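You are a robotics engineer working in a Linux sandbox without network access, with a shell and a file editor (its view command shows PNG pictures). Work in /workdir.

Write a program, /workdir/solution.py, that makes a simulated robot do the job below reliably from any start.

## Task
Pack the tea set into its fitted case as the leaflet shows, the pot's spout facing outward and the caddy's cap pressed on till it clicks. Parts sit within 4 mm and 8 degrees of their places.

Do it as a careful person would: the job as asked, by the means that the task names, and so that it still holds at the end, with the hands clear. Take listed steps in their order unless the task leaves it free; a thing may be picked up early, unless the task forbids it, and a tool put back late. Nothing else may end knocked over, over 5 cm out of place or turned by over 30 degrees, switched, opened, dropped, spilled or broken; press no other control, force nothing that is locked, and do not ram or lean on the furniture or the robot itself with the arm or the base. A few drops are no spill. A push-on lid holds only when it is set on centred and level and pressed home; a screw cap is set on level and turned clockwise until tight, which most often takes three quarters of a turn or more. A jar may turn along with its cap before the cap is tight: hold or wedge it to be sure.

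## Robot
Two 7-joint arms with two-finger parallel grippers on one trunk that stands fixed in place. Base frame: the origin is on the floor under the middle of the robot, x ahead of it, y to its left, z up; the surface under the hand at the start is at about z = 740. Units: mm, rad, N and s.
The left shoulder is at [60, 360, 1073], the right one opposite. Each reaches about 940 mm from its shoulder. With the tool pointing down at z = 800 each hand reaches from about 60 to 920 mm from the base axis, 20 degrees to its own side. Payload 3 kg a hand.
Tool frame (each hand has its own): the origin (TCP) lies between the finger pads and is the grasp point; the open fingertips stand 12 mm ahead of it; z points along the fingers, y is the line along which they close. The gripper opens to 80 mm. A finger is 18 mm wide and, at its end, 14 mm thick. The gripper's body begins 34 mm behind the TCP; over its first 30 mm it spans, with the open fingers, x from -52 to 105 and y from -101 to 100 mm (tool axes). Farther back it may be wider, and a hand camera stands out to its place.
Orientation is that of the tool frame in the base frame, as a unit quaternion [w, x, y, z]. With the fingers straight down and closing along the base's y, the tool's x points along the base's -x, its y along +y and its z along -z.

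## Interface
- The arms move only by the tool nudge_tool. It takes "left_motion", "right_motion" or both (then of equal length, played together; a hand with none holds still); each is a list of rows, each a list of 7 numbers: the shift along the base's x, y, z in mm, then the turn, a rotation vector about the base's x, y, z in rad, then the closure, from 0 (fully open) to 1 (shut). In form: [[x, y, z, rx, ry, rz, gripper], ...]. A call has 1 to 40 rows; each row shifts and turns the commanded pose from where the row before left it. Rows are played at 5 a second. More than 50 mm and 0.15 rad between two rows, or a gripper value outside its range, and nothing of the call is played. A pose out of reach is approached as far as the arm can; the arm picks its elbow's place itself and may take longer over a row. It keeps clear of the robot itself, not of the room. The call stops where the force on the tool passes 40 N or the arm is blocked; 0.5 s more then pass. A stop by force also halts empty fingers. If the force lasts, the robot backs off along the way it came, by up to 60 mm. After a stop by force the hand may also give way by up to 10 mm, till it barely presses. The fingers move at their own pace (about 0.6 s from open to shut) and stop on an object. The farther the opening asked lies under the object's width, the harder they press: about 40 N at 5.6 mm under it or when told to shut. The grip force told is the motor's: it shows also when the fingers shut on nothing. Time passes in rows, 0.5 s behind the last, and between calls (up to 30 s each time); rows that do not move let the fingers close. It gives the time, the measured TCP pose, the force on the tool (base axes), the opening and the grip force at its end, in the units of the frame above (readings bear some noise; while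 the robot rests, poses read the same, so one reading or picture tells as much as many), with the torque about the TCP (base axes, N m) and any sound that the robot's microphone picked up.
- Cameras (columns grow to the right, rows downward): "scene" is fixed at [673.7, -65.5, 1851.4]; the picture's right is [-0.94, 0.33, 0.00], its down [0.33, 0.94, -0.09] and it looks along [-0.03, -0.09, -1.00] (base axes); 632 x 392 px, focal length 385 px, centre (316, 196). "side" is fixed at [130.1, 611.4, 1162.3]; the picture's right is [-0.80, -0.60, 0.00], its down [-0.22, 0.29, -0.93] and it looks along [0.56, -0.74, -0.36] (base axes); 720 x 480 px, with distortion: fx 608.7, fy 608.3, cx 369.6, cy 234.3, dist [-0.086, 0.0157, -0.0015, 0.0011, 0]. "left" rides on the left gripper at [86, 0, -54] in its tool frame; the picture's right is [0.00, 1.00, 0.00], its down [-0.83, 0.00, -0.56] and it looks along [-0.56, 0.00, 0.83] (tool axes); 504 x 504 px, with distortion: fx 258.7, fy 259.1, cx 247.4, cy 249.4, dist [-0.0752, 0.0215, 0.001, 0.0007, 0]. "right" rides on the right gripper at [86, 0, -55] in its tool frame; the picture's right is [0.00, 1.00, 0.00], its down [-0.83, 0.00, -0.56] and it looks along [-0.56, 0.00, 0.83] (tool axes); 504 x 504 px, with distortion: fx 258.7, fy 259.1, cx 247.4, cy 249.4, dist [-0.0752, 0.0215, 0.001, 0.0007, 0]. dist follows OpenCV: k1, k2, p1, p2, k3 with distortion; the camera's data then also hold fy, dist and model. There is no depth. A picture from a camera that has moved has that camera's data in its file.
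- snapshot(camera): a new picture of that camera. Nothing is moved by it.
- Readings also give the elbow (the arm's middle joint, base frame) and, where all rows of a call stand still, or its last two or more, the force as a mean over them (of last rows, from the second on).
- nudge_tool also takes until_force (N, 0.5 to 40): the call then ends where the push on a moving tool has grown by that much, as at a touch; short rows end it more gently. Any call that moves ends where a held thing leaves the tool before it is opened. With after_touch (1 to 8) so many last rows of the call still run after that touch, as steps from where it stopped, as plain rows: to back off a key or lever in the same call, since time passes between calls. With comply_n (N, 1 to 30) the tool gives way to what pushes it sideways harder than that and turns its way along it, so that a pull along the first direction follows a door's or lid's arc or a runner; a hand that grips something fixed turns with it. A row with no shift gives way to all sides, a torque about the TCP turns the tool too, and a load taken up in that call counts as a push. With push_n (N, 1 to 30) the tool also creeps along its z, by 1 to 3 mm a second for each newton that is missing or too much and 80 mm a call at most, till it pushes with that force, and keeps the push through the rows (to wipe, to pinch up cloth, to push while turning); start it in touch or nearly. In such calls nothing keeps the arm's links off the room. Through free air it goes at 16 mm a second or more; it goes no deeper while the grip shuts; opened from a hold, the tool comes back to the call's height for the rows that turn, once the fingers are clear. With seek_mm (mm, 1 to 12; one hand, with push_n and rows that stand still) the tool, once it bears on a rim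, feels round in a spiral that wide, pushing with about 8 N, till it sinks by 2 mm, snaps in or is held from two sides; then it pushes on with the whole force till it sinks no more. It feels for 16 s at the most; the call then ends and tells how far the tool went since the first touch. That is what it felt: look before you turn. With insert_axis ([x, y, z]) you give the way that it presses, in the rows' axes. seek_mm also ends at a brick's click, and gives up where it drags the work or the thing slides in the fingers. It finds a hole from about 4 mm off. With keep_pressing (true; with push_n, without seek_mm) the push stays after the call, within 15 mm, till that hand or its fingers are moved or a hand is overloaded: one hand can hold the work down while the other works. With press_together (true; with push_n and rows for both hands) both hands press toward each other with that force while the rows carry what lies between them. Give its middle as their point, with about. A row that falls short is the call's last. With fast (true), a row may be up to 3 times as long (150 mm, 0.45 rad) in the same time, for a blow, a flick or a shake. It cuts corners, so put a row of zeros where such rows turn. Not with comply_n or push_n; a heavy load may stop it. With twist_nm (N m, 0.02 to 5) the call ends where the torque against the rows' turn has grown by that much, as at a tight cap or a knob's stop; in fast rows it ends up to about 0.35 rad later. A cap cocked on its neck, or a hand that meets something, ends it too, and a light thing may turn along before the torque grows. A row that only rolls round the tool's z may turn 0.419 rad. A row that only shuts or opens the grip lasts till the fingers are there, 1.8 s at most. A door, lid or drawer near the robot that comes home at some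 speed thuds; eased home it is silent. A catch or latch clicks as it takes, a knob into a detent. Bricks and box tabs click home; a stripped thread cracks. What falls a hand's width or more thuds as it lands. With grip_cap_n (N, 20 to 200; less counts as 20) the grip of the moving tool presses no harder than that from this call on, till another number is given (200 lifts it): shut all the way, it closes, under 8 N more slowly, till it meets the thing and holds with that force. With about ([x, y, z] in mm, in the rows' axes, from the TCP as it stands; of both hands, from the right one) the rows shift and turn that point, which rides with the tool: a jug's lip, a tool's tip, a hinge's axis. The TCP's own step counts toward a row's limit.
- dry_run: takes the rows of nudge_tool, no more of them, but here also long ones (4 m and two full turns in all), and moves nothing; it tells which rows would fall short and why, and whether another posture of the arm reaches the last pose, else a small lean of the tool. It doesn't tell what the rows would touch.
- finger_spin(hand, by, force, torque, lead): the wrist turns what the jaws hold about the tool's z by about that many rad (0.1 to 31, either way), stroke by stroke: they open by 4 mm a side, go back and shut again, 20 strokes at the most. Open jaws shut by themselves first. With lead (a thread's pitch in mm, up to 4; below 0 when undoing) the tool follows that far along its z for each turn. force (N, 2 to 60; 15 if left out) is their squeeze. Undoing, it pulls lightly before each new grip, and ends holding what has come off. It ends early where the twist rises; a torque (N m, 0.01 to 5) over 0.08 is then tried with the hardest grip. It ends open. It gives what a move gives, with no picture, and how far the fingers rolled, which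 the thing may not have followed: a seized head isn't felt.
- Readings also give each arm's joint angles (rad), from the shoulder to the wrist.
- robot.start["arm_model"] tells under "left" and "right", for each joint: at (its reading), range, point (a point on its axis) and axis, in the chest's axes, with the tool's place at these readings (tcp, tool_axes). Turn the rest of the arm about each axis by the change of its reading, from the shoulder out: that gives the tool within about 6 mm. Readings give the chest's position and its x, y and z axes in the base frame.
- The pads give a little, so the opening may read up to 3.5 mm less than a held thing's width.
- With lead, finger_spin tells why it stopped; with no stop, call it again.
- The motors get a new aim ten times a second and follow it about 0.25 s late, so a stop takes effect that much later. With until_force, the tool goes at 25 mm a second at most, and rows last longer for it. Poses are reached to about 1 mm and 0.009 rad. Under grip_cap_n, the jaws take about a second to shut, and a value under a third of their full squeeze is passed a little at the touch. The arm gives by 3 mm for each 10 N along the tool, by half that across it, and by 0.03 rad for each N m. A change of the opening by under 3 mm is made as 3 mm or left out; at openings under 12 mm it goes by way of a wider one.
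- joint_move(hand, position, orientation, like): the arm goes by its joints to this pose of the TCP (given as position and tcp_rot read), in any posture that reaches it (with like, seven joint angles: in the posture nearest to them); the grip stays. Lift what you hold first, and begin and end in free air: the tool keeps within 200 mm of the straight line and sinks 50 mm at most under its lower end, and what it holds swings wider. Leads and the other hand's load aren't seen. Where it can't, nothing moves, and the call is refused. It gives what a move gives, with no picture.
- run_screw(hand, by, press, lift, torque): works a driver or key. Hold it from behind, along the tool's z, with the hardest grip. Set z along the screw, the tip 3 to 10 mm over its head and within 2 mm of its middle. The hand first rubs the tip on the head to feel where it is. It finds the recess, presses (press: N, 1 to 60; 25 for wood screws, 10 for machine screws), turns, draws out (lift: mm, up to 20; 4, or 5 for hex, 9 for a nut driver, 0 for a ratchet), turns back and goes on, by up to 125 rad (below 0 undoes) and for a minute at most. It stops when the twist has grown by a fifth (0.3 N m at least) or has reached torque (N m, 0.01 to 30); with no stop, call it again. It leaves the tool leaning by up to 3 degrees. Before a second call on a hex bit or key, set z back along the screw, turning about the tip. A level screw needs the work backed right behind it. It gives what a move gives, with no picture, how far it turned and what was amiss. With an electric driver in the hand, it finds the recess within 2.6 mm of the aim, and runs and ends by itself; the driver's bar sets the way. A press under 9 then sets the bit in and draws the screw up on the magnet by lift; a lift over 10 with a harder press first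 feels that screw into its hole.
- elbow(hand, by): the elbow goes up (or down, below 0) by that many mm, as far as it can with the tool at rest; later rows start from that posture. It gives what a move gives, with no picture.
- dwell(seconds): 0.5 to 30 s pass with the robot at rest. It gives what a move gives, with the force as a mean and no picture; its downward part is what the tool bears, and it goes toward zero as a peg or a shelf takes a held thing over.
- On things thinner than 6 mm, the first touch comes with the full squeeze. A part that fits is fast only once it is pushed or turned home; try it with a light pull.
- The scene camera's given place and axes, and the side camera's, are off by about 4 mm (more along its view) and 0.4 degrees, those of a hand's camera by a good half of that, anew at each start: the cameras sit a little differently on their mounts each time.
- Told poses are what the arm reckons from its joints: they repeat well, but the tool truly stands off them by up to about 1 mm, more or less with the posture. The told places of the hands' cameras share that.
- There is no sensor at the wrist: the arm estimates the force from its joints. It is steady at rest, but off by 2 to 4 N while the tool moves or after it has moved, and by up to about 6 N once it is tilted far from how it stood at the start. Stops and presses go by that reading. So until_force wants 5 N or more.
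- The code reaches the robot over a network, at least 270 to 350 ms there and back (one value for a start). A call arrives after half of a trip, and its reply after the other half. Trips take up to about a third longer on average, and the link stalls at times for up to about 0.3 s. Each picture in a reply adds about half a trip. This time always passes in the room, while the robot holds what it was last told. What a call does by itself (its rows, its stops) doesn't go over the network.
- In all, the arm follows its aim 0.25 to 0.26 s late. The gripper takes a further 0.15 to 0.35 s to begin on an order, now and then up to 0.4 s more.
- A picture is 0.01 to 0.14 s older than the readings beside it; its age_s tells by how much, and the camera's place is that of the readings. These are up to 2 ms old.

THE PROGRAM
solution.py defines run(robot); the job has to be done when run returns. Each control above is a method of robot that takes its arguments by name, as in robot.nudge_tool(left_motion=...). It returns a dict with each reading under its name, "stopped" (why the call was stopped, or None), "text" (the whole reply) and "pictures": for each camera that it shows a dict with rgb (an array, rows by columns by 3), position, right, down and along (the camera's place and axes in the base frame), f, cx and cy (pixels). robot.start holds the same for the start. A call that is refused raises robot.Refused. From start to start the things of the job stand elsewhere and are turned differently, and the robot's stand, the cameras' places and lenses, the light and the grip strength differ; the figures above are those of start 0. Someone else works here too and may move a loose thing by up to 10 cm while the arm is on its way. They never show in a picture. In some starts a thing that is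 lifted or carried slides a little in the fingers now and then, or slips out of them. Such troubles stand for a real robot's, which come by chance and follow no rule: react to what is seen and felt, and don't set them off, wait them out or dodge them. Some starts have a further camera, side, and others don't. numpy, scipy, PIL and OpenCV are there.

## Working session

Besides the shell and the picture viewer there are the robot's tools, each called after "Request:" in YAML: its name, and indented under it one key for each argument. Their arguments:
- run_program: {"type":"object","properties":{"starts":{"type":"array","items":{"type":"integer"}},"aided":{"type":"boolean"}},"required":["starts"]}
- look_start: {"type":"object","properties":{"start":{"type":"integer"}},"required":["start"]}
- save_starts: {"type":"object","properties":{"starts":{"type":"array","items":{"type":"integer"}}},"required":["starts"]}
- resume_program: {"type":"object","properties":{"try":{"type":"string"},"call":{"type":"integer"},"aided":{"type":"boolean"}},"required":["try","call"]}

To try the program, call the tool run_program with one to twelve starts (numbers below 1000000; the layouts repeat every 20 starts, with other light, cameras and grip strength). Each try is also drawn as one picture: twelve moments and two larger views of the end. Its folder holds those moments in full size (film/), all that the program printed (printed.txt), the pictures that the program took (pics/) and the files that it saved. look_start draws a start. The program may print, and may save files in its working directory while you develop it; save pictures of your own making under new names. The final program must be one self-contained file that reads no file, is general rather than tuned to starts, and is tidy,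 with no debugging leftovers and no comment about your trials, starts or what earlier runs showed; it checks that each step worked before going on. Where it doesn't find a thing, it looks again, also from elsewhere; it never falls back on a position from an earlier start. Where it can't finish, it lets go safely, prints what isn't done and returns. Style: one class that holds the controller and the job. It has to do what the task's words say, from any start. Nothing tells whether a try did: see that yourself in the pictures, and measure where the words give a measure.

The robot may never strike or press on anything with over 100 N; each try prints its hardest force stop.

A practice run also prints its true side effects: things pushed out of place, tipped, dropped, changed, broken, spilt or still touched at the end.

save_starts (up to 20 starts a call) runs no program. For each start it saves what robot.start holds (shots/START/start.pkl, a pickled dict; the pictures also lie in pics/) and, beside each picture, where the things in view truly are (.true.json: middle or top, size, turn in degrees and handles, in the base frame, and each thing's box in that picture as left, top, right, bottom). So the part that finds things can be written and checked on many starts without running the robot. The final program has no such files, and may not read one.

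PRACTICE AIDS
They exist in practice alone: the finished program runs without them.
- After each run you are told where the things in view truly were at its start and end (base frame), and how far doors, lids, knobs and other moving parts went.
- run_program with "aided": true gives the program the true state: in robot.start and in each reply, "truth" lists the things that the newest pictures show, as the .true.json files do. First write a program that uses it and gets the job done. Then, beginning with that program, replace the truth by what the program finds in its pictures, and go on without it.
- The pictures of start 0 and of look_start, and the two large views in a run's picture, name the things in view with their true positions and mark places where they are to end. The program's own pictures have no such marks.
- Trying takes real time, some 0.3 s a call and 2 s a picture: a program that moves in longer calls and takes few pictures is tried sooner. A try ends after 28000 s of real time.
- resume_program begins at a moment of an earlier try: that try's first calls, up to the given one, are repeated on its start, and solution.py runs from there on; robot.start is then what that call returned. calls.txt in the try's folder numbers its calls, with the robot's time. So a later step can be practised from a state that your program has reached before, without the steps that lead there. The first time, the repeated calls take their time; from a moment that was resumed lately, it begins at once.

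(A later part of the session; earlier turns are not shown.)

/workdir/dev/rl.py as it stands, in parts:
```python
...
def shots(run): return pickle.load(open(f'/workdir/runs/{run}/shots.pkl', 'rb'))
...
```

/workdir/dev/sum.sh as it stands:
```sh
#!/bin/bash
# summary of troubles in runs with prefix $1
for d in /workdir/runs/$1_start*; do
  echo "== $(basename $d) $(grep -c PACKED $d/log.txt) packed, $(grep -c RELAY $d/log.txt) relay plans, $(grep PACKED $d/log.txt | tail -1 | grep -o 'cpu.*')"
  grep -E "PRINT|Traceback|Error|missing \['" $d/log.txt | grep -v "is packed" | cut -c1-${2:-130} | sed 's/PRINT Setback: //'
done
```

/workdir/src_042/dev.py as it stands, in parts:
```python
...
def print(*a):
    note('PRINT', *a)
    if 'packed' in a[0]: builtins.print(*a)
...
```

Request:
run_program:
  starts: [140,141,142,143,144,145,146,147,150,153,158,166]
  aided: true

```text
start 140: the program ran to its end; ended at 1167 s after 600 calls; force stops 0; side effects: none; picture: runs/042_start140/film.png
truly, at the start (base frame, mm): small clay pot middle [778.0, 90.0, 775.0], turned 31.0 degrees; steel infuser middle [762.0, 208.0, 768.0], turned -157.0 degrees; clay pot lid middle [678.0, 50.0, 761.0], turned -90.0 degrees; pale green serving jug middle [765.0, -355.0, 778.0], turned -90.0 degrees; bamboo sieve middle [685.0, -525.0, 760.0], turned -90.0 degrees; blue tea caddy middle [770.0, -558.0, 779.0], turned 150.0 degrees; pale green tasting cup middle [675.0, 140.0, 767.0], turned -90.0 degrees; pale green tasting cup middle [685.0, 225.0, 767.0], turned -90.0 degrees; pale green tasting cup middle [680.0, -355.0, 767.0], turned -90.0 degrees; pale green tasting cup middle [685.0, -440.0, 767.0], turned -90.0 degrees; square bamboo saucer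 middle [595.0, 55.0, 753.0], turned -96.0 degrees; square bamboo saucer middle [590.0, 140.0, 753.0], turned -92.0 degrees; square bamboo saucer middle [568.0, 231.0, 753.0], turned -17.0 degrees; square bamboo saucer middle [595.0, -355.0, 753.0], turned -84.0 degrees; bamboo tongs middle [615.0, -481.0, 756.0], turned -90.0 degrees; bamboo pot brush middle [572.0, -480.0, 756.0], turned -90.0 degrees
truly, at the end (base frame, mm): small clay pot middle [725.0, -76.0, 785.0], turned -90.0 degrees; steel infuser middle [726.0, -75.0, 800.0], turned -155.0 degrees; clay pot lid middle [726.0, -75.0, 824.0], turned -91.0 degrees; pale green serving jug middle [725.0, -178.0, 788.0], turned -90.0 degrees; bamboo sieve middle [725.0, -178.0, 815.0], turned -94.0 degrees; blue tea caddy middle [725.0, -251.0, 789.0], turned 151.0 degrees; pale green tasting cup middle [655.0, -114.0, 787.0], turned -87.0 degrees; pale green tasting cup middle [654.0, -48.0, 787.0], turned -91.0 degrees; pale green tasting cup middle [655.0, -114.0, 777.0], turned -79.0 degrees; pale green tasting cup middle [654.0, -48.0, 777.0], turned -81.0 degrees; square bamboo saucer middle [653.0, -218.0, 763.0], turned 180.0 degrees; square bamboo saucer middle [653.0, -218.0, 779.0], turned -180.0 degrees; square bamboo saucer middle [653.0, -217.0, 787.0], turned -90.0 degrees; square bamboo saucer middle [653.0, -218.0, 771.0], turned 180.0 degrees; bamboo tongs middle [597.0, -83.0, 782.0], turned -90.0 degrees; bamboo pot brush middle [597.0, -220.0, 782.0], turned -90.0 degrees
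The tea set is packed.

start 141: the program ran to its end; ended at 1166 s after 613 calls; force stops 0; side effects: none; picture: runs/042_start141/film.png
truly, at the start (base frame, mm): small clay pot middle [660.0, 295.0, 775.0], turned -82.0 degrees; steel infuser middle [692.0, 448.0, 768.0], turned -95.0 degrees; clay pot lid middle [578.0, 250.0, 761.0], turned -90.0 degrees; pale green serving jug middle [665.0, -155.0, 778.0], turned -90.0 degrees; bamboo sieve middle [580.0, -364.0, 760.0], turned 3.0 degrees; blue tea caddy middle [662.0, -349.0, 779.0], turned 147.0 degrees; pale green tasting cup middle [575.0, 340.0, 767.0], turned -90.0 degrees; pale green tasting cup middle [610.0, 421.0, 767.0], turned -176.0 degrees; pale green tasting cup middle [580.0, -155.0, 767.0], turned -90.0 degrees; pale green tasting cup middle [585.0, -240.0, 767.0], turned -90.0 degrees; square bamboo saucer middle [495.0, 255.0, 753.0], turned -96.0 degrees; square bamboo saucer middle [490.0, 340.0, 753.0], turned -92.0 degrees; square bamboo saucer middle [497.0, 449.0, 753.0], turned -166.0 degrees; square bamboo saucer middle [495.0, -155.0, 753.0], turned -84.0 degrees; bamboo tongs middle [367.0, -333.0, 747.0], turned -107.0 degrees; bamboo pot brush middle [472.0, -280.0, 756.0], turned -90.0 degrees
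truly, at the end (base frame, mm): small clay pot middle [625.0, 126.0, 785.0], turned -89.0 degrees; steel infuser middle [624.0, 126.0, 800.0], turned -94.0 degrees; clay pot lid middle [624.0, 126.0, 824.0], turned -90.0 degrees; pale green serving jug middle [625.0, 23.0, 788.0], turned -89.0 degrees; bamboo sieve middle [625.0, 23.0, 815.0], turned 7.0 degrees; blue tea caddy middle [625.0, -49.0, 789.0], turned 144.0 degrees; pale green tasting cup middle [554.0, 152.0, 777.0], turned -91.0 degrees; pale green tasting cup middle [554.0, 151.0, 787.0], turned -180.0 degrees; pale green tasting cup middle [554.0, 87.0, 777.0], turned -83.0 degrees; pale green tasting cup middle [553.0, 87.0, 787.0], turned -50.0 degrees; square bamboo saucer middle [554.0, -19.0, 787.0], turned 0.0 degrees; square bamboo saucer middle [553.0, -17.0, 771.0], turned -90.0 degrees; square bamboo saucer middle [553.0, -19.0, 763.0], turned 180.0 degrees; square bamboo saucer middle [554.0, -18.0, 779.0], turned 180.0 degrees; bamboo tongs middle [495.0, 117.0, 782.0], turned -89.0 degrees; bamboo pot brush middle [496.0, -20.0, 782.0], turned -90.0 degrees
The tea set is packed.

start 142: the program ran to its end; ended at 1191 s after 601 calls; force stops 0; side effects: none; picture: runs/042_start142/film.png
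truly, at the start (base frame, mm): small clay pot middle [660.0, 245.0, 775.0], turned -82.0 degrees; steel infuser middle [709.0, 369.0, 768.0], turned -139.0 degrees; clay pot lid middle [578.0, 200.0, 761.0], turned -90.0 degrees; pale green serving jug middle [683.0, -223.0, 778.0], turned 92.0 degrees; bamboo sieve middle [585.0, -375.0, 760.0], turned -90.0 degrees; blue tea caddy middle [671.0, -412.0, 779.0], turned -108.0 degrees; pale green tasting cup middle [575.0, 290.0, 767.0], turned -90.0 degrees; pale green tasting cup middle [583.0, 393.0, 767.0], turned 119.0 degrees; pale green tasting cup middle [580.0, -205.0, 767.0], turned -90.0 degrees; pale green tasting cup middle [585.0, -290.0, 767.0], turned -90.0 degrees; square bamboo saucer middle [495.0, 205.0, 753.0], turned -96.0 degrees; square bamboo saucer middle [490.0, 290.0, 753.0], turned -92.0 degrees; square bamboo saucer middle [378.0, 400.0, 744.0], turned 3.0 degrees; square bamboo saucer middle [495.0, -205.0, 753.0], turned -84.0 degrees; bamboo tongs middle [371.0, -355.0, 747.0], turned -79.0 degrees; bamboo pot brush middle [472.0, -330.0, 756.0], turned -90.0 degrees
truly, at the end (base frame, mm): small clay pot middle [625.0, 76.0, 785.0], turned -90.0 degrees; steel infuser middle [625.0, 76.0, 800.0], turned -142.0 degrees; clay pot lid middle [625.0, 76.0, 824.0], turned -91.0 degrees; pale green serving jug middle [625.0, -28.0, 788.0], turned -91.0 degrees; bamboo sieve middle [625.0, -29.0, 815.0], turned -91.0 degrees; blue tea caddy middle [625.0, -99.0, 789.0], turned -95.0 degrees; pale green tasting cup middle [554.0, 102.0, 777.0], turned -80.0 degrees; pale green tasting cup middle [555.0, 102.0, 787.0], turned 106.0 degrees; pale green tasting cup middle [555.0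, 36.0, 777.0], turned -82.0 degrees; pale green tasting cup middle [554.0, 36.0, 787.0], turned -84.0 degrees; square bamboo saucer middle [555.0, -68.0, 771.0], turned 0.0 degrees; square bamboo saucer middle [553.0, -68.0, 763.0], turned -90.0 degrees; square bamboo saucer middle [553.0, -67.0, 779.0], turned 0.0 degrees; square bamboo saucer middle [554.0, -68.0, 787.0], turned -180.0 degrees; bamboo tongs middle [497.0, 68.0, 782.0], turned -90.0 degrees; bamboo pot brush middle [496.0, -69.0, 782.0], turned -90.0 degrees
The tea set is packed.

start 143: the program ran to its end; ended at 1318 s after 672 calls; force stops 0; side effects: none; picture: runs/042_start143/film.png
truly, at the start (base frame, mm): small clay pot middle [660.0, 195.0, 775.0], turned -82.0 degrees; steel infuser middle [670.0, 325.0, 768.0], turned -90.0 degrees; clay pot lid middle [578.0, 150.0, 761.0], turned -90.0 degrees; pale green serving jug middle [665.0, -255.0, 778.0], turned -90.0 degrees; bamboo sieve middle [652.0, -446.0, 760.0], turned -92.0 degrees; blue tea caddy middle [468.0, -379.0, 779.0], turned -103.0 degrees; pale green tasting cup middle [575.0, 240.0, 767.0], turned -90.0 degrees; pale green tasting cup middle [612.0, 339.0, 767.0], turned 92.0 degrees; pale green tasting cup middle [580.0, -255.0, 767.0], turned -90.0 degrees; pale green tasting cup middle [585.0, -340.0, 767.0], turned -90.0 degrees; square bamboo saucer middle [495.0, 155.0, 753.0], turned -96.0 degrees; square bamboo saucer middle [490.0, 240.0, 753.0], turned -92.0 degrees; square bamboo saucer middle [341.0, 346.0, 744.0], turned 78.0 degrees; square bamboo saucer middle [495.0, -255.0, 753.0], turned -84.0 degrees; bamboo tongs middle [520.0, -527.0, 747.0], turned -15.0 degrees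; bamboo pot brush middle [531.0, -380.0, 756.0], turned -93.0 degrees
truly, at the end (base frame, mm): small clay pot middle [625.0, 25.0, 785.0], turned -90.0 degrees; steel infuser middle [625.0, 26.0, 800.0], turned -105.0 degrees; clay pot lid middle [625.0, 25.0, 824.0], turned -90.0 degrees; pale green serving jug middle [626.0, -78.0, 788.0], turned -91.0 degrees; bamboo sieve middle [626.0, -77.0, 815.0], turned -35.0 degrees; blue tea caddy middle [626.0, -150.0, 789.0], turned -101.0 degrees; pale green tasting cup middle [554.0, 51.0, 777.0], turned -82.0 degrees; pale green tasting cup middle [554.0, 51.0, 787.0], turned 87.0 degrees; pale green tasting cup middle [554.0, -13.0, 777.0], turned -96.0 degrees; pale green tasting cup middle [554.0, -14.0, 787.0], turned -89.0 degrees; square bamboo saucer middle [554.0, -118.0, 787.0], turned -180.0 degrees; square bamboo saucer middle [554.0, -117.0, 779.0], turned 0.0 degrees; square bamboo saucer middle [553.0, -118.0, 771.0], turned 90.0 degrees; square bamboo saucer middle [553.0, -118.0, 763.0], turned 180.0 degrees; bamboo tongs middle [497.0, 17.0, 782.0], turned -90.0 degrees; bamboo pot brush middle [496.0, -121.0, 782.0], turned -91.0 degrees
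The tea set is packed.

start 144: the program ran to its end; ended at 1437 s after 787 calls; force stops 0; side effects: none; picture: runs/042_start144/film.png
truly, at the start (base frame, mm): small clay pot middle [710.0, 145.0, 775.0], turned -82.0 degrees; steel infuser middle [739.0, 292.0, 768.0], turned 103.0 degrees; clay pot lid middle [628.0, 100.0, 761.0], turned -90.0 degrees; pale green serving jug middle [715.0, -305.0, 778.0], turned -90.0 degrees; bamboo sieve middle [635.0, -475.0, 760.0], turned -90.0 degrees; blue tea caddy middle [716.0, -538.0, 775.0], turned -72.0 degrees; pale green tasting cup middle [625.0, 190.0, 767.0], turned -90.0 degrees; pale green tasting cup middle [635.0, 313.0, 767.0], turned 111.0 degrees; pale green tasting cup middle [630.0, -305.0, 767.0], turned -90.0 degrees; pale green tasting cup middle [580.0, -376.0, 767.0], turned 177.0 degrees; square bamboo saucer middle [545.0, 105.0, 753.0], turned -96.0 degrees; square bamboo saucer middle [349.0, 259.0, 744.0], turned 166.0 degrees; square bamboo saucer middle [545.0, 275.0, 753.0], turned -88.0 degrees; square bamboo saucer middle [545.0, -305.0, 753.0], turned -84.0 degrees; bamboo tongs middle [595.0, -602.0, 747.0], turned 142.0 degrees; bamboo pot brush middle [522.0, -430.0, 756.0], turned -90.0 degrees
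truly, at the end (base frame, mm): small clay pot middle [675.0, -26.0, 785.0], turned -90.0 degrees; steel infuser middle [674.0, -25.0, 800.0], turned 86.0 degrees; clay pot lid middle [674.0, -26.0, 824.0], turned -91.0 degrees; pale green serving jug middle [675.0, -128.0, 788.0], turned -86.0 degrees; bamboo sieve middle [676.0, -127.0, 815.0], turned -115.0 degrees; blue tea caddy middle [676.0, -199.0, 789.0], turned -85.0 degrees; pale green tasting cup middle [604.0, 1.0, 777.0], turned -93.0 degrees; pale green tasting cup middle [604.0, 1.0, 787.0], turned 105.0 degrees; pale green tasting cup middle [605.0, -64.0, 777.0], turned -92.0 degrees; pale green tasting cup middle [604.0, -64.0, 787.0], turned 178.0 degrees; square bamboo saucer middle [603.0, -168.0, 763.0], turned -180.0 degrees; square bamboo saucer middle [604.0, -168.0, 787.0], turned 1.0 degrees; square bamboo saucer middle [603.0, -168.0, 779.0], turned -90.0 degrees; square bamboo saucer middle [603.0, -168.0, 771.0], turned -180.0 degrees; bamboo tongs middle [547.0, -32.0, 782.0], turned -90.0 degrees; bamboo pot brush middle [548.0, -169.0, 782.0], turned -89.0 degrees
The tea set is packed.

start 145: the program ran to its end; ended at 1171 s after 622 calls; force stops 0; side effects: none; picture: runs/042_start145/film.png
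truly, at the start (base frame, mm): small clay pot middle [681.0, 255.0, 775.0], turned -158.0 degrees; steel infuser middle [677.0, 342.0, 768.0], turned -116.0 degrees; clay pot lid middle [578.0, 200.0, 761.0], turned -90.0 degrees; pale green serving jug middle [665.0, -205.0, 778.0], turned -90.0 degrees; bamboo sieve middle [576.0, -432.0, 756.0], turned -51.0 degrees; blue tea caddy middle [727.0, -423.0, 775.0], turned 134.0 degrees; pale green tasting cup middle [575.0, 290.0, 767.0], turned -90.0 degrees; pale green tasting cup middle [584.0, 416.0, 767.0], turned 37.0 degrees; pale green tasting cup middle [580.0, -205.0, 767.0], turned -90.0 degrees; pale green tasting cup middle [585.0, -290.0, 767.0], turned -90.0 degrees; square bamboo saucer middle [495.0, 205.0, 753.0], turned -96.0 degrees; square bamboo saucer middle [336.0, 380.0, 744.0], turned 145.0 degrees; square bamboo saucer middle [495.0, 375.0, 753.0], turned -88.0 degrees; square bamboo saucer middle [495.0, -205.0, 753.0], turned -84.0 degrees; bamboo tongs middle [515.0, -331.0, 756.0], turned -90.0 degrees; bamboo pot brush middle [472.0, -330.0, 756.0], turned -90.0 degrees
truly, at the end (base frame, mm): small clay pot middle [625.0, 75.0, 785.0], turned -90.0 degrees; steel infuser middle [625.0, 75.0, 800.0], turned -113.0 degrees; clay pot lid middle [625.0, 75.0, 824.0], turned -88.0 degrees; pale green serving jug middle [625.0, -27.0, 788.0], turned -90.0 degrees; bamboo sieve middle [625.0, -27.0, 815.0], turned -56.0 degrees; blue tea caddy middle [625.0, -100.0, 789.0], turned -173.0 degrees; pale green tasting cup middle [555.0, 102.0, 777.0], turned -85.0 degrees; pale green tasting cup middle [555.0, 102.0, 787.0], turned 26.0 degrees; pale green tasting cup middle [554.0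, 36.0, 777.0], turned -83.0 degrees; pale green tasting cup middle [553.0, 35.0, 787.0], turned -79.0 degrees; square bamboo saucer middle [553.0, -68.0, 779.0], turned 0.0 degrees; square bamboo saucer middle [553.0, -68.0, 787.0], turned 90.0 degrees; square bamboo saucer middle [553.0, -68.0, 763.0], turned -90.0 degrees; square bamboo saucer middle [553.0, -68.0, 771.0], turned 180.0 degrees; bamboo tongs middle [497.0, 68.0, 782.0], turned -89.0 degrees; bamboo pot brush middle [497.0, -70.0, 782.0], turned -89.0 degrees
The tea set is packed.

start 146: the program ran to its end; ended at 1482 s after 762 calls; force stops 0; side effects: none; picture: runs/042_start146/film.png
truly, at the start (base frame, mm): small clay pot middle [680.0, 178.0, 775.0], turned -25.0 degrees; steel infuser middle [743.0, 282.0, 759.0], turned -123.0 degrees; clay pot lid middle [578.0, 100.0, 761.0], turned -90.0 degrees; pale green serving jug middle [665.0, -305.0, 778.0], turned -90.0 degrees; bamboo sieve middle [606.0, -509.0, 760.0], turned -95.0 degrees; blue tea caddy middle [682.0, -510.0, 779.0], turned -161.0 degrees; pale green tasting cup middle [575.0, 190.0, 767.0], turned -90.0 degrees; pale green tasting cup middle [598.0, 355.0, 759.0], turned 169.0 degrees; pale green tasting cup middle [580.0, -305.0, 767.0], turned -90.0 degrees; pale green tasting cup middle [585.0, -390.0, 767.0], turned -90.0 degrees; square bamboo saucer middle [495.0, 105.0, 753.0], turned -96.0 degrees; square bamboo saucer middle [334.0, 291.0, 744.0], turned 57.0 degrees; square bamboo saucer middle [501.0, 290.0, 753.0], turned -6.0 degrees; square bamboo saucer middle [495.0, -305.0, 753.0], turned -84.0 degrees; bamboo tongs middle [515.0, -431.0, 756.0], turned -90.0 degrees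; bamboo pot brush middle [472.0, -430.0, 756.0], turned -90.0 degrees
truly, at the end (base frame, mm): small clay pot middle [626.0, -25.0, 785.0], turned -90.0 degrees; steel infuser middle [626.0, -25.0, 800.0], turned -123.0 degrees; clay pot lid middle [626.0, -25.0, 824.0], turned -90.0 degrees; pale green serving jug middle [625.0, -128.0, 788.0], turned -90.0 degrees; bamboo sieve middle [625.0, -128.0, 815.0], turned -131.0 degrees; blue tea caddy middle [624.0, -200.0, 789.0], turned -164.0 degrees; pale green tasting cup middle [554.0, 2.0, 777.0], turned -80.0 degrees; pale green tasting cup middle [554.0, -64.0, 787.0], turned 28.0 degrees; pale green tasting cup middle [554.0, -64.0, 777.0], turned -90.0 degrees; pale green tasting cup middle [553.0, 2.0, 787.0], turned -74.0 degrees; square bamboo saucer middle [554.0, -169.0, 763.0], turned -180.0 degrees; square bamboo saucer middle [553.0, -168.0, 787.0], turned 0.0 degrees; square bamboo saucer middle [554.0, -169.0, 779.0], turned 0.0 degrees; square bamboo saucer middle [553.0, -168.0, 771.0], turned 179.0 degrees; bamboo tongs middle [496.0, -32.0, 782.0], turned -88.0 degrees; bamboo pot brush middle [497.0, -170.0, 782.0], turned -90.0 degrees
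The tea set is packed.

start 147: the program ran to its end; ended at 1267 s after 631 calls; force stops 0; side effects: none; picture: runs/042_start147/film.png
truly, at the start (base frame, mm): small clay pot middle [678.0, 174.0, 775.0], turned 81.0 degrees; steel infuser middle [682.0, 405.0, 759.0], turned 10.0 degrees; clay pot lid middle [578.0, 150.0, 761.0], turned -90.0 degrees; pale green serving jug middle [665.0, -255.0, 778.0], turned -90.0 degrees; bamboo sieve middle [585.0, -425.0, 760.0], turned -90.0 degrees; blue tea caddy middle [670.0, -425.0, 779.0], turned -90.0 degrees; pale green tasting cup middle [575.0, 240.0, 767.0], turned -90.0 degrees; pale green tasting cup middle [585.0, 325.0, 767.0], turned -90.0 degrees; pale green tasting cup middle [580.0, -255.0, 767.0], turned -90.0 degrees; pale green tasting cup middle [585.0, -340.0, 767.0], turned -90.0 degrees; square bamboo saucer middle [495.0, 155.0, 753.0], turned -96.0 degrees; square bamboo saucer middle [490.0, 240.0, 753.0], turned -92.0 degrees; square bamboo saucer middle [469.0, 348.0, 753.0], turned 137.0 degrees; square bamboo saucer middle [495.0, -255.0, 753.0], turned -84.0 degrees; bamboo tongs middle [515.0, -381.0, 756.0], turned -90.0 degrees; bamboo pot brush middle [472.0, -380.0, 756.0], turned -90.0 degrees
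truly, at the end (base frame, mm): small clay pot middle [625.0, 26.0, 785.0], turned -90.0 degrees; steel infuser middle [626.0, 25.0, 800.0], turned 59.0 degrees; clay pot lid middle [626.0, 25.0, 824.0], turned -92.0 degrees; pale green serving jug middle [625.0, -77.0, 788.0], turned -89.0 degrees; bamboo sieve middle [626.0, -77.0, 815.0], turned -83.0 degrees; blue tea caddy middle [625.0, -151.0, 789.0], turned -90.0 degrees; pale green tasting cup middle [554.0, 52.0, 777.0], turned -98.0 degrees; pale green tasting cup middle [554.0, 53.0, 787.0], turned -82.0 degrees; pale green tasting cup middle [554.0, -14.0, 777.0], turned -86.0 degrees; pale green tasting cup middle [553.0, -14.0, 787.0], turned -80.0 degrees; square bamboo saucer middle [554.0, -118.0, 787.0], turned -179.0 degrees; square bamboo saucer middle [554.0, -118.0, 779.0], turned 1.0 degrees; square bamboo saucer middle [554.0, -119.0, 771.0], turned -180.0 degrees; square bamboo saucer middle [553.0, -117.0, 763.0], turned 180.0 degrees; bamboo tongs middle [498.0, 18.0, 782.0], turned -90.0 degrees; bamboo pot brush middle [497.0, -121.0, 782.0], turned -90.0 degrees
The tea set is packed.

start 150: the program ran to its end; ended at 1388 s after 661 calls; force stops 0; side effects: none; picture: runs/042_start150/film.png
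truly, at the start (base frame, mm): small clay pot middle [660.0, 295.0, 775.0], turned -82.0 degrees; steel infuser middle [746.0, 444.0, 759.0], turned 88.0 degrees; clay pot lid middle [578.0, 250.0, 761.0], turned -90.0 degrees; pale green serving jug middle [665.0, -155.0, 778.0], turned -90.0 degrees; bamboo sieve middle [599.0, -358.0, 760.0], turned -166.0 degrees; blue tea caddy middle [670.0, -325.0, 779.0], turned -90.0 degrees; pale green tasting cup middle [575.0, 340.0, 767.0], turned -90.0 degrees; pale green tasting cup middle [576.0, 450.0, 767.0], turned 152.0 degrees; pale green tasting cup middle [580.0, -155.0, 767.0], turned -90.0 degrees; pale green tasting cup middle [603.0, -234.0, 767.0], turned -2.0 degrees; square bamboo saucer middle [495.0, 255.0, 753.0], turned -96.0 degrees; square bamboo saucer middle [490.0, 340.0, 753.0], turned -92.0 degrees; square bamboo saucer middle [428.0, 434.0, 749.0], turned 71.0 degrees; square bamboo saucer middle [495.0, -155.0, 753.0], turned -84.0 degrees; bamboo tongs middle [515.0, -281.0, 756.0], turned -90.0 degrees; bamboo pot brush middle [472.0, -280.0, 756.0], turned -90.0 degrees
truly, at the end (base frame, mm): small clay pot middle [625.0, 125.0, 785.0], turned -90.0 degrees; steel infuser middle [625.0, 124.0, 800.0], turned -67.0 degrees; clay pot lid middle [625.0, 124.0, 824.0], turned -91.0 degrees; pale green serving jug middle [626.0, 21.0, 788.0], turned -90.0 degrees; bamboo sieve middle [625.0, 22.0, 815.0], turned -166.0 degrees; blue tea caddy middle [625.0, -51.0, 789.0], turned -96.0 degrees; pale green tasting cup middle [555.0, 153.0, 777.0], turned -94.0 degrees; pale green tasting cup middle [554.0, 152.0, 787.0], turned 148.0 degrees; pale green tasting cup middle [555.0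, 86.0, 777.0], turned -90.0 degrees; pale green tasting cup middle [554.0, 86.0, 787.0], turned -4.0 degrees; square bamboo saucer middle [555.0, -18.0, 771.0], turned 1.0 degrees; square bamboo saucer middle [553.0, -18.0, 779.0], turned -90.0 degrees; square bamboo saucer middle [554.0, -18.0, 763.0], turned 89.0 degrees; square bamboo saucer middle [553.0, -18.0, 787.0], turned 180.0 degrees; bamboo tongs middle [496.0, 118.0, 782.0], turned -90.0 degrees; bamboo pot brush middle [497.0, -19.0, 782.0], turned -90.0 degrees
The tea set is packed.

start 153: the program ran to its end; ended at 1303 s after 673 calls; force stops 0; side effects: none; picture: runs/042_start153/film.png
truly, at the start (base frame, mm): small clay pot middle [660.0, 145.0, 775.0], turned -82.0 degrees; steel infuser middle [744.0, 241.0, 759.0], turned 54.0 degrees; clay pot lid middle [578.0, 100.0, 761.0], turned -90.0 degrees; pale green serving jug middle [678.0, -288.0, 778.0], turned -6.0 degrees; bamboo sieve middle [600.0, -495.0, 760.0], turned -161.0 degrees; blue tea caddy middle [709.0, -483.0, 779.0], turned 96.0 degrees; pale green tasting cup middle [575.0, 190.0, 767.0], turned -90.0 degrees; pale green tasting cup middle [604.0, 299.0, 767.0], turned -108.0 degrees; pale green tasting cup middle [580.0, -305.0, 767.0], turned -90.0 degrees; pale green tasting cup middle [585.0, -390.0, 767.0], turned -90.0 degrees; square bamboo saucer middle [495.0, 105.0, 753.0], turned -96.0 degrees; square bamboo saucer middle [490.0, 190.0, 753.0], turned -92.0 degrees; square bamboo saucer middle [508.0, 299.0, 753.0], turned 57.0 degrees; square bamboo saucer middle [495.0, -305.0, 753.0], turned -84.0 degrees; bamboo tongs middle [370.0, -471.0, 747.0], turned -131.0 degrees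; bamboo pot brush middle [472.0, -430.0, 756.0], turned -90.0 degrees
truly, at the end (base frame, mm): small clay pot middle [624.0, -26.0, 785.0], turned -90.0 degrees; steel infuser middle [625.0, -26.0, 800.0], turned 63.0 degrees; clay pot lid middle [624.0, -26.0, 824.0], turned -92.0 degrees; pale green serving jug middle [625.0, -127.0, 788.0], turned -89.0 degrees; bamboo sieve middle [625.0, -126.0, 815.0], turned -114.0 degrees; blue tea caddy middle [624.0, -201.0, 789.0], turned 95.0 degrees; pale green tasting cup middle [554.0, 1.0, 777.0], turned -86.0 degrees; pale green tasting cup middle [555.0, 2.0, 787.0], turned -111.0 degrees; pale green tasting cup middle [554.0, -63.0, 777.0], turned -71.0 degrees; pale green tasting cup middle [554.0, -64.0, 787.0], turned -92.0 degrees; square bamboo saucer middle [553.0, -168.0, 763.0], turned -180.0 degrees; square bamboo saucer middle [553.0, -168.0, 779.0], turned 180.0 degrees; square bamboo saucer middle [554.0, -168.0, 787.0], turned 90.0 degrees; square bamboo saucer middle [553.0, -168.0, 771.0], turned 180.0 degrees; bamboo tongs middle [496.0, -32.0, 782.0], turned -89.0 degrees; bamboo pot brush middle [498.0, -170.0, 782.0], turned -90.0 degrees
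The tea set is packed.

start 158: the program ran to its end; ended at 1253 s after 646 calls; force stops 0; side effects: none; picture: runs/042_start158/film.png
truly, at the start (base frame, mm): small clay pot middle [764.0, 259.0, 775.0], turned -92.0 degrees; steel infuser middle [762.0, 405.0, 759.0], turned -178.0 degrees; clay pot lid middle [678.0, 150.0, 761.0], turned -90.0 degrees; pale green serving jug middle [765.0, -255.0, 778.0], turned -90.0 degrees; bamboo sieve middle [677.0, -447.0, 760.0], turned 2.0 degrees; blue tea caddy middle [782.0, -395.0, 779.0], turned -87.0 degrees; pale green tasting cup middle [675.0, 240.0, 767.0], turned -90.0 degrees; pale green tasting cup middle [693.0, 341.0, 767.0], turned 175.0 degrees; pale green tasting cup middle [680.0, -255.0, 767.0], turned -90.0 degrees; pale green tasting cup middle [697.0, -335.0, 767.0], turned 72.0 degrees; square bamboo saucer middle [595.0, 155.0, 753.0], turned -96.0 degrees; square bamboo saucer middle [590.0, 240.0, 753.0], turned -92.0 degrees; square bamboo saucer middle [429.0, 338.0, 744.0], turned 156.0 degrees; square bamboo saucer middle [595.0, -255.0, 753.0], turned -84.0 degrees; bamboo tongs middle [615.0, -381.0, 756.0], turned -90.0 degrees; bamboo pot brush middle [572.0, -380.0, 756.0], turned -90.0 degrees
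truly, at the end (base frame, mm): small clay pot middle [725.0, 25.0, 785.0], turned -90.0 degrees; steel infuser middle [725.0, 25.0, 800.0], turned -140.0 degrees; clay pot lid middle [726.0, 25.0, 824.0], turned -91.0 degrees; pale green serving jug middle [725.0, -78.0, 788.0], turned -89.0 degrees; bamboo sieve middle [725.0, -79.0, 815.0], turned 20.0 degrees; blue tea caddy middle [725.0, -150.0, 789.0], turned -90.0 degrees; pale green tasting cup middle [654.0, 52.0, 777.0], turned -87.0 degrees; pale green tasting cup middle [654.0, 52.0, 787.0], turned 172.0 degrees; pale green tasting cup middle [654.0, -14.0, 777.0], turned -92.0 degrees; pale green tasting cup middle [654.0, -14.0, 787.0], turned 82.0 degrees; square bamboo saucer middle [653.0, -118.0, 771.0], turned -180.0 degrees; square bamboo saucer middle [653.0, -118.0, 787.0], turned -90.0 degrees; square bamboo saucer middle [653.0, -118.0, 779.0], turned -180.0 degrees; square bamboo saucer middle [654.0, -119.0, 763.0], turned -180.0 degrees; bamboo tongs middle [597.0, 18.0, 782.0], turned -90.0 degrees; bamboo pot brush middle [598.0, -121.0, 782.0], turned -90.0 degrees
The tea set is packed.

start 166: the program ran to its end; ended at 1214 s after 627 calls; force stops 0; side effects: none; picture: runs/042_start166/film.png
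truly, at the start (base frame, mm): small clay pot middle [680.0, 178.0, 775.0], turned -25.0 degrees; steel infuser middle [743.0, 282.0, 759.0], turned -123.0 degrees; clay pot lid middle [578.0, 100.0, 761.0], turned -90.0 degrees; pale green serving jug middle [665.0, -305.0, 778.0], turned -90.0 degrees; bamboo sieve middle [606.0, -509.0, 760.0], turned -95.0 degrees; blue tea caddy middle [682.0, -510.0, 779.0], turned -161.0 degrees; pale green tasting cup middle [575.0, 190.0, 767.0], turned -90.0 degrees; pale green tasting cup middle [598.0, 355.0, 759.0], turned 169.0 degrees; pale green tasting cup middle [580.0, -305.0, 767.0], turned -90.0 degrees; pale green tasting cup middle [585.0, -390.0, 767.0], turned -90.0 degrees; square bamboo saucer middle [495.0, 105.0, 753.0], turned -96.0 degrees; square bamboo saucer middle [334.0, 291.0, 744.0], turned 57.0 degrees; square bamboo saucer middle [501.0, 290.0, 753.0], turned -6.0 degrees; square bamboo saucer middle [495.0, -305.0, 753.0], turned -84.0 degrees; bamboo tongs middle [515.0, -431.0, 756.0], turned -90.0 degrees; bamboo pot brush middle [472.0, -430.0, 756.0], turned -90.0 degrees
truly, at the end (base frame, mm): small clay pot middle [624.0, -25.0, 785.0], turned -90.0 degrees; steel infuser middle [624.0, -26.0, 800.0], turned -127.0 degrees; clay pot lid middle [624.0, -26.0, 824.0], turned -89.0 degrees; pale green serving jug middle [625.0, -127.0, 788.0], turned -87.0 degrees; bamboo sieve middle [625.0, -128.0, 815.0], turned -128.0 degrees; blue tea caddy middle [625.0, -201.0, 789.0], turned -167.0 degrees; pale green tasting cup middle [554.0, 1.0, 777.0], turned -84.0 degrees; pale green tasting cup middle [554.0, -65.0, 787.0], turned 11.0 degrees; pale green tasting cup middle [554.0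, -64.0, 777.0], turned -83.0 degrees; pale green tasting cup middle [553.0, 2.0, 787.0], turned -84.0 degrees; square bamboo saucer middle [554.0, -168.0, 763.0], turned 180.0 degrees; square bamboo saucer middle [554.0, -168.0, 787.0], turned 0.0 degrees; square bamboo saucer middle [553.0, -168.0, 779.0], turned 0.0 degrees; square bamboo saucer middle [554.0, -168.0, 771.0], turned 179.0 degrees; bamboo tongs middle [496.0, -33.0, 782.0], turned -90.0 degrees; bamboo pot brush middle [497.0, -170.0, 782.0], turned -91.0 degrees
The tea set is packed.
```

```bash
cd /workdir && dev/sum.sh 042
```

```text
== 042_start140 17 packed, 0 relay plans, cpu 97
 583.5 the cup slipped out of the fingers.
== 042_start141 17 packed, 0 relay plans, cpu 94
== 042_start142 17 packed, 1 relay plans, cpu 101
== 042_start143 17 packed, 5 relay plans, cpu 131
 324.3 the sieve is not where it was.
== 042_start144 18 packed, 0 relay plans, cpu 152
 463.2 the cap is not where it was.
 963.2 the saucer slipped out of the fingers.
1028.9 the saucer slipped out of the fingers.
1221.3 PRINT The sieve no longer sits right.
1272.5 the sieve can not be moved from where it seems to lie.
1307.6 the sieve can not be moved from where it seems to lie.
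== 042_start145 17 packed, 2 relay plans, cpu 93
== 042_start146 19 packed, 2 relay plans, cpu 136
 646.3 PRINT The sieve no longer sits right.
1341.0 PRINT The sieve no longer sits right.
== 042_start147 17 packed, 5 relay plans, cpu 143
== 042_start150 17 packed, 7 relay plans, cpu 167
 421.7 the infuser slipped out of the fingers.
1072.4 the saucer slipped out of the fingers.
== 042_start153 18 packed, 2 relay plans, cpu 116
 644.0 PRINT The sieve no longer sits right.
 655.3 the sieve does not sit right.
== 042_start158 17 packed, 2 relay plans, cpu 116
 193.1 the jug is not where it was.
 454.0 the left arm has no room to come down.
== 042_start166 17 packed, 2 relay plans, cpu 102
```

```bash
cd /workdir/dev && cat > sv.py <<'EOF'
import sys
from rl import *
for run in sys.argv[1:]:
    S = shots(run); print('==', run); last = None; lastt = 0
    for i, s in enumerate(S):
        T = [(t['centre'], t['tilt'], t['yaw']) for t in s['truth'] or [] if t['name'].endswith('sieve')]
        J = [(t['centre'], t['tilt'], t['yaw']) for t in s['truth'] or [] if t['name'].endswith('jug')]
        if T and s['packed'] >= 3:
            if last is None or np.linalg.norm(np.subtract(T[0][0], last[0])) > 1.5 or abs(T[0][2] - last[2]) > 3 or abs(T[0][1] - last[1]) > 1:
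                print('  #%d t%.0f (prev seen %.0f) packed %d %s load %s' % (i, s['t'], lastt, s['packed'], s['hand'], s['load'] and s['load'][0]), T[0], 'jug', J and J[0]); last = T[0]
            lastt = s['t']
EOF
python3 sv.py 042_start144 042_start146 042_start153 042_start143 041_start133; cd ..; grep -v "^ *[0-9.]* *\(case\|gap\|dry\|load\)" runs/042_start144/log.txt | awk '$1>1215' | cut -c1-230
```

```text
== 042_start144
  #55 t313 (prev seen 0) packed 3 right load None ([635.0, -475.0, 760.0], 0, -90.0) jug ([675.0, -128.0, 788.0], 0, -90.0)
  #58 t337 (prev seen 326) packed 3 right load sieve ([675.0, -128.0, 843.0], 0, -90.0) jug ([675.0, -128.0, 788.0], 0, -90.0)
  #59 t339 (prev seen 337) packed 3 right load sieve ([676.0, -128.0, 832.0], 0, -90.0) jug ([675.0, -128.0, 788.0], 0, -90.0)
  #60 t351 (prev seen 339) packed 3 right load None ([675.0, -128.0, 815.0], 0, -90.0) jug ([675.0, -128.0, 788.0], 0, -90.0)
  #85 t537 (prev seen 513) packed 6 right load None ([674.0, -128.0, 815.0], 0, -129.0) jug ([675.0, -128.0, 788.0], 0, -87.0)
  #101 t661 (prev seen 648) packed 8 right load cup ([676.0, -123.0, 822.0], 15, -118.0) jug ([674.0, -128.0, 788.0], 0, -85.0)
  #103 t677 (prev seen 664) packed 8 right load None ([676.0, -124.0, 822.0], 13, -117.0) jug ([674.0, -128.0, 788.0], 0, -86.0)
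  #208 t1392 (prev seen 1382) packed 16 right load sieve ([676.0, -128.0, 842.0], 1, -115.0) jug ([674.0, -128.0, 788.0], 0, -86.0)
  #209 t1394 (prev seen 1392) packed 16 right load sieve ([676.0, -128.0, 832.0], 1, -115.0) jug ([674.0, -128.0, 788.0], 0, -86.0)
  #210 t1406 (prev seen 1394) packed 16 right load None ([676.0, -127.0, 815.0], 0, -115.0) jug ([675.0, -128.0, 788.0], 0, -86.0)
== 042_start146
  #55 t322 (prev seen 0) packed 3 right load None ([606.0, -509.0, 760.0], 0, -95.0) jug ([625.0, -128.0, 788.0], 0, -90.0)
  #58 t347 (prev seen 336) packed 3 right load sieve ([625.0, -129.0, 842.0], 0, -97.0) jug ([625.0, -128.0, 788.0], 0, -90.0)
  #59 t350 (prev seen 347) packed 3 right load sieve ([625.0, -129.0, 832.0], 0, -97.0) jug ([625.0, -128.0, 788.0], 0, -90.0)
  #60 t352 (prev seen 350) packed 3 right load sieve ([625.0, -127.0, 832.0], 0, -97.0) jug ([625.0, -128.0, 788.0], 0, -90.0)
  #62 t366 (prev seen 354) packed 3 right load None ([625.0, -128.0, 815.0], 0, -97.0) jug ([625.0, -128.0, 788.0], 0, -90.0)
  #85 t627 (prev seen 600) packed 6 right load None ([623.0, -123.0, 823.0], 20, -122.0) jug ([625.0, -128.0, 788.0], 0, -90.0)
  #104 t735 (prev seen 724) packed 6 right load sieve ([626.0, -129.0, 842.0], 0, -127.0) jug ([625.0, -128.0, 788.0], 0, -90.0)
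  #105 t737 (prev seen 735) packed 6 right load sieve ([625.0, -129.0, 832.0], 1, -127.0) jug ([625.0, -128.0, 788.0], 0, -90.0)
  #106 t750 (prev seen 737) packed 6 right load None ([625.0, -128.0, 815.0], 0, -127.0) jug ([625.0, -128.0, 788.0], 0, -90.0)
  #110 t789 (prev seen 780) packed 7 left load cup ([625.0, -135.0, 824.0], 32, -138.0) jug ([625.0, -128.0, 788.0], 0, -90.0)
  #196 t1431 (prev seen 1421) packed 16 right load sieve ([625.0, -129.0, 842.0], 1, -131.0) jug ([625.0, -128.0, 788.0], 0, -90.0)
  #197 t1434 (prev seen 1431) packed 16 right load sieve ([625.0, -127.0, 831.0], 0, -131.0) jug ([625.0, -128.0, 788.0], 0, -90.0)
  #199 t1448 (prev seen 1436) packed 16 right load None ([625.0, -128.0, 815.0], 0, -131.0) jug ([625.0, -128.0, 788.0], 0, -90.0)
== 042_start153
  #53 t316 (prev seen 0) packed 3 right load None ([600.0, -495.0, 760.0], 0, -161.0) jug ([625.0, -128.0, 788.0], 0, -90.0)
  #56 t341 (prev seen 330) packed 3 right load sieve ([624.0, -129.0, 843.0], 0, -161.0) jug ([625.0, -128.0, 788.0], 0, -90.0)
  #57 t344 (prev seen 341) packed 3 right load sieve ([626.0, -128.0, 832.0], 1, -161.0) jug ([625.0, -128.0, 788.0], 0, -90.0)
  #58 t356 (prev seen 344) packed 3 right load None ([626.0, -128.0, 815.0], 0, -161.0) jug ([625.0, -128.0, 788.0], 0, -90.0)
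  #79 t564 (prev seen 553) packed 5 left load None ([624.0, -128.0, 815.0], 0, -146.0) jug ([625.0, -128.0, 788.0], 0, -90.0)
  #85 t627 (prev seen 602) packed 6 right load None ([631.0, -126.0, 823.0], 23, -153.0) jug ([625.0, -127.0, 788.0], 0, -89.0)
  #100 t712 (prev seen 702) packed 6 right load sieve ([626.0, -128.0, 842.0], 0, -136.0) jug ([625.0, -128.0, 788.0], 0, -89.0)
  #101 t715 (prev seen 712) packed 6 right load sieve ([625.0, -128.0, 831.0], 0, -135.0) jug ([625.0, -128.0, 788.0], 0, -89.0)
  #102 t727 (prev seen 715) packed 6 right load None ([626.0, -128.0, 815.0], 0, -135.0) jug ([625.0, -128.0, 788.0], 0, -89.0)
  #142 t1074 (prev seen 1062) packed 13 right load saucer ([625.0, -126.0, 815.0], 0, -114.0) jug ([625.0, -127.0, 788.0], 0, -89.0)
== 042_start143
  #54 t316 (prev seen 0) packed 3 right load None ([652.0, -446.0, 760.0], 0, -91.0) jug ([626.0, -78.0, 788.0], 0, -90.0)
  #55 t324 (prev seen 316) packed 3 right load None ([637.0, -364.0, 760.0], 0, -93.0) jug ([626.0, -78.0, 788.0], 0, -90.0)
  #63 t375 (prev seen 363) packed 3 right load sieve ([625.0, -78.0, 843.0], 0, -35.0) jug ([626.0, -78.0, 788.0], 0, -90.0)
  #64 t378 (prev seen 375) packed 3 right load sieve ([625.0, -78.0, 832.0], 0, -35.0) jug ([626.0, -78.0, 788.0], 0, -90.0)
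  #65 t390 (prev seen 378) packed 3 right load None ([626.0, -78.0, 815.0], 0, -35.0) jug ([626.0, -78.0, 788.0], 0, -90.0)
== 041_start133
  #54 t317 (prev seen 0) packed 3 right load None ([600.0, -495.0, 760.0], 0, -161.0) jug ([625.0, -129.0, 788.0], 0, -91.0)
  #57 t344 (prev seen 331) packed 3 right load sieve ([625.0, -130.0, 843.0], 0, -160.0) jug ([625.0, -129.0, 788.0], 0, -91.0)
  #58 t346 (prev seen 344) packed 3 right load sieve ([625.0, -128.0, 831.0], 0, -160.0) jug ([625.0, -129.0, 788.0], 0, -91.0)
  #60 t361 (prev seen 348) packed 3 right load None ([625.0, -129.0, 815.0], 0, -165.0) jug ([625.0, -128.0, 788.0], 0, -92.0)
  #82 t565 (prev seen 560) packed 5 left load lid ([624.0, -128.0, 815.0], 0, -161.0) jug ([625.0, -127.0, 788.0], 0, -93.0)
  #119 t883 (prev seen 870) packed 10 right load cup ([626.0, -128.0, 815.0], 0, -163.0) jug ([625.0, -127.0, 788.0], 0, -93.0)
  #144 t1090 (prev seen 1077) packed 14 left load saucer ([626.0, -131.0, 820.0], 10, -159.0) jug ([625.0, -127.0, 788.0], 0, -92.0)
  #181 t1318 (prev seen 1308) packed 16 right load sieve ([624.0, -129.0, 841.0], 0, -172.0) jug ([625.0, -127.0, 788.0], 0, -92.0)
  #182 t1321 (prev seen 1318) packed 16 right load sieve ([624.0, -129.0, 831.0], 0, -172.0) jug ([625.0, -127.0, 788.0], 0, -92.0)
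  #183 t1334 (prev seen 1321) packed 16 right load None ([624.0, -128.0, 815.0], 0, -172.0) jug ([625.0, -127.0, 788.0], 0, -92.0)
1221.3   inplace #181 3 False True e0.42 c0.69 s0.39 mm952 [ 51.8 -28.1  17.7] t4.5 y-0
1221.3 PRINT The sieve no longer sits right.
1221.3   inplace #181 5 True True e0.60 c0.82 s0.59 mm486 [50.9 73.7 25.5] t0.7 y0
1221.3   inplace #180 9 True True e0.73 c0.90 s0.71 mm644 [-20.3 101.  -17.9] t1.8 y-60
1221.3   inplace #181 10 True True e0.73 c0.89 s0.72 mm814 [-20.   36.  -17.5] t1.3 y-1
1221.3   inplace #178 14 True True e0.86 c0.96 s0.84 mm812 [-19.6 -68.   -3.8] t0.2 y1
1221.3   inplace #180 15 True True e0.81 c0.84 s0.80 mm1182 [-76.3  68.3 -11. ] t1.5 y-90
1221.3   inplace #178 16 True True e0.82 c0.91 s0.80 mm499 [-76.4 -69.8 -10.3] t2.7 y-89
1232.1   inplace #182 3 False True e0.46 c0.74 s0.44 mm699 [ 51.4 -28.3  18.4] t4.8 y0
1246.8   near [ 675.1 -128.3  815.4] #187 []
1246.8 refound [('sieve', '[ 672.9 -129.   845.6] t165.7 y-54', 0.64, '| truth d[-1.5 -2.7 12.9] t13 y-117.0')] []
1246.8 -- attempt at call 694 [ 19 -41 -28 151 -20  68   4] [ 54  48 -55  89  40  80 -10]
1272.5   inplace #191 5 True True e0.61 c0.84 s0.60 mm486 [50.8 73.6 25.6] t0.6 y0
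1272.5   inplace #190 9 True True e0.73 c0.88 s0.71 mm652 [-20.3 101.1 -18. ] t2.0 y-60
1272.5   inplace #191 10 True True e0.74 c0.87 s0.73 mm813 [-20.1  36.  -17.4] t1.3 y1
1272.5   inplace #188 14 True True e0.87 c0.96 s0.85 mm814 [-19.6 -68.   -3.8] t0.2 y1
1272.5   inplace #190 15 True True e0.81 c0.80 s0.80 mm1209 [-76.4  68.2 -10.9] t1.6 y-90
1272.5   inplace #188 16 True True e0.82 c0.92 s0.79 mm492 [-76.4 -69.7 -10.6] t2.3 y-89
1272.5 PRINT Setback: the sieve can not be moved from where it seems to lie.
1272.5 -- attempt at call 706 [ 19 -41 -28 151 -20  68   4] [ 73  38 -48 107  38  50 -54]
1292.9   inplace #192 3 False True e0.46 c0.74 s0.45 mm702 [ 51.4 -28.4  18.2] t5.0 y-13
1307.6   near [ 674.5 -126.7  834.9] #197 []
1307.6 refound [('sieve', '[ 673.1 -128.8  845.5] t166.1 y-53', 0.64, '| truth d[-1.4 -2.5 12.7] t13 y-117.0')] []
1307.6 PRINT Setback: the sieve can not be moved from where it seems to lie.
1307.6 -- attempt at call 724 [ 19 -41 -28 151 -20  68   4] [ 54  49 -56  89  41  80 -10]
1336.0   inplace #198 3 False True e0.46 c0.73 s0.44 mm701 [ 51.2 -28.3  18.2] t5.1 y-14
1350.8   near [ 674.6 -126.5  834.7] #203 []
1350.8 refound [('sieve', '[ 677.2 -121.6  811. ] t13.3 y-128', 0.74, '| truth d[ 0.2  0.  -0.2] t13 y-117.0')] []
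1350.8 plan 16 sieve right direct c3.4 lean 13 0 tilt 13 0 w54 open 70 head 68 60 call 743
1369.7   study #205 True [ 677.1 -121.7  811. ] t12.8 y-126 s0.79 e0.82 | truth d[ 0.2  0.  -0.2] t13 y-117.0
1369.7 plan 16 sieve right direct c3.4 lean 13 0 tilt 13 0 w54 open 70 head 69 75 call 749
1376.8   study #206 True [ 677.1 -121.7  811.2] t13.0 y-126 s0.85 e0.88 | truth d[ 0.2  0.  -0. ] t13 y-117.0
1382.1   study #207 True [ 677.3 -121.2  810.7] t13.2 y-123 s0.78 e0.82 | truth d[ 0.3  0.4 -0.5] t13 y-117.0
1398.9   release [0.8 0.2 0.7 0.2 0.1 0.1] [-1.5, -0.5, 3.2] call 765
1406.0   inplace #210 3 True True e0.85 c0.89 s0.82 mm378 [ 52.4 -27.9  17.8] t0.7 y-120
1406.0 PACKED 17 sieve [ 52.4 -27.9  17.8] t0.7 y-120 | truth d[-0.2 -0.3  0.8] t0 y-115.0 cpu 152
1406.0 -- attempt at call 770 [ 19 -41 -28 151 -20  68   4] [ 62  41 -48 100  37  56 -76]
1424.1   inplace #214 5 True True e0.62 c0.84 s0.60 mm486 [50.8 73.7 25.6] t0.7 y-0
1424.1   inplace #213 9 True True e0.74 c0.90 s0.73 mm653 [-20.3 101.1 -18. ] t1.7 y-60
1424.1   inplace #214 10 True True e0.73 c0.88 s0.72 mm807 [-20.   36.1 -17.4] t1.3 y-0
1424.1   inplace #211 14 True True e0.85 c0.95 s0.84 mm812 [-19.6 -68.   -3.8] t0.2 y1
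1424.1   inplace #213 15 True True e0.82 c0.81 s0.81 mm1190 [-76.3  68.2 -11. ] t1.5 y-90
1424.1   inplace #211 16 True True e0.83 c0.91 s0.81 mm501 [-76.6 -69.8 -10.3] t3.2 y-89
1424.1   inplace #211 3 True True e0.82 c0.80 s0.81 mm991 [ 52.5 -27.6  17.8] t0.2 y-119
1432.3   inplace #215 3 True True e0.85 c0.92 s0.82 mm392 [ 52.6 -27.7  17.8] t0.2 y-120
1432.3   LIP #215 0.8 yaw -89.2 | truth d[ 0.9  0.5 -0.3] t0 y-86.0
1437.2 PRINT The tea set is packed.
```

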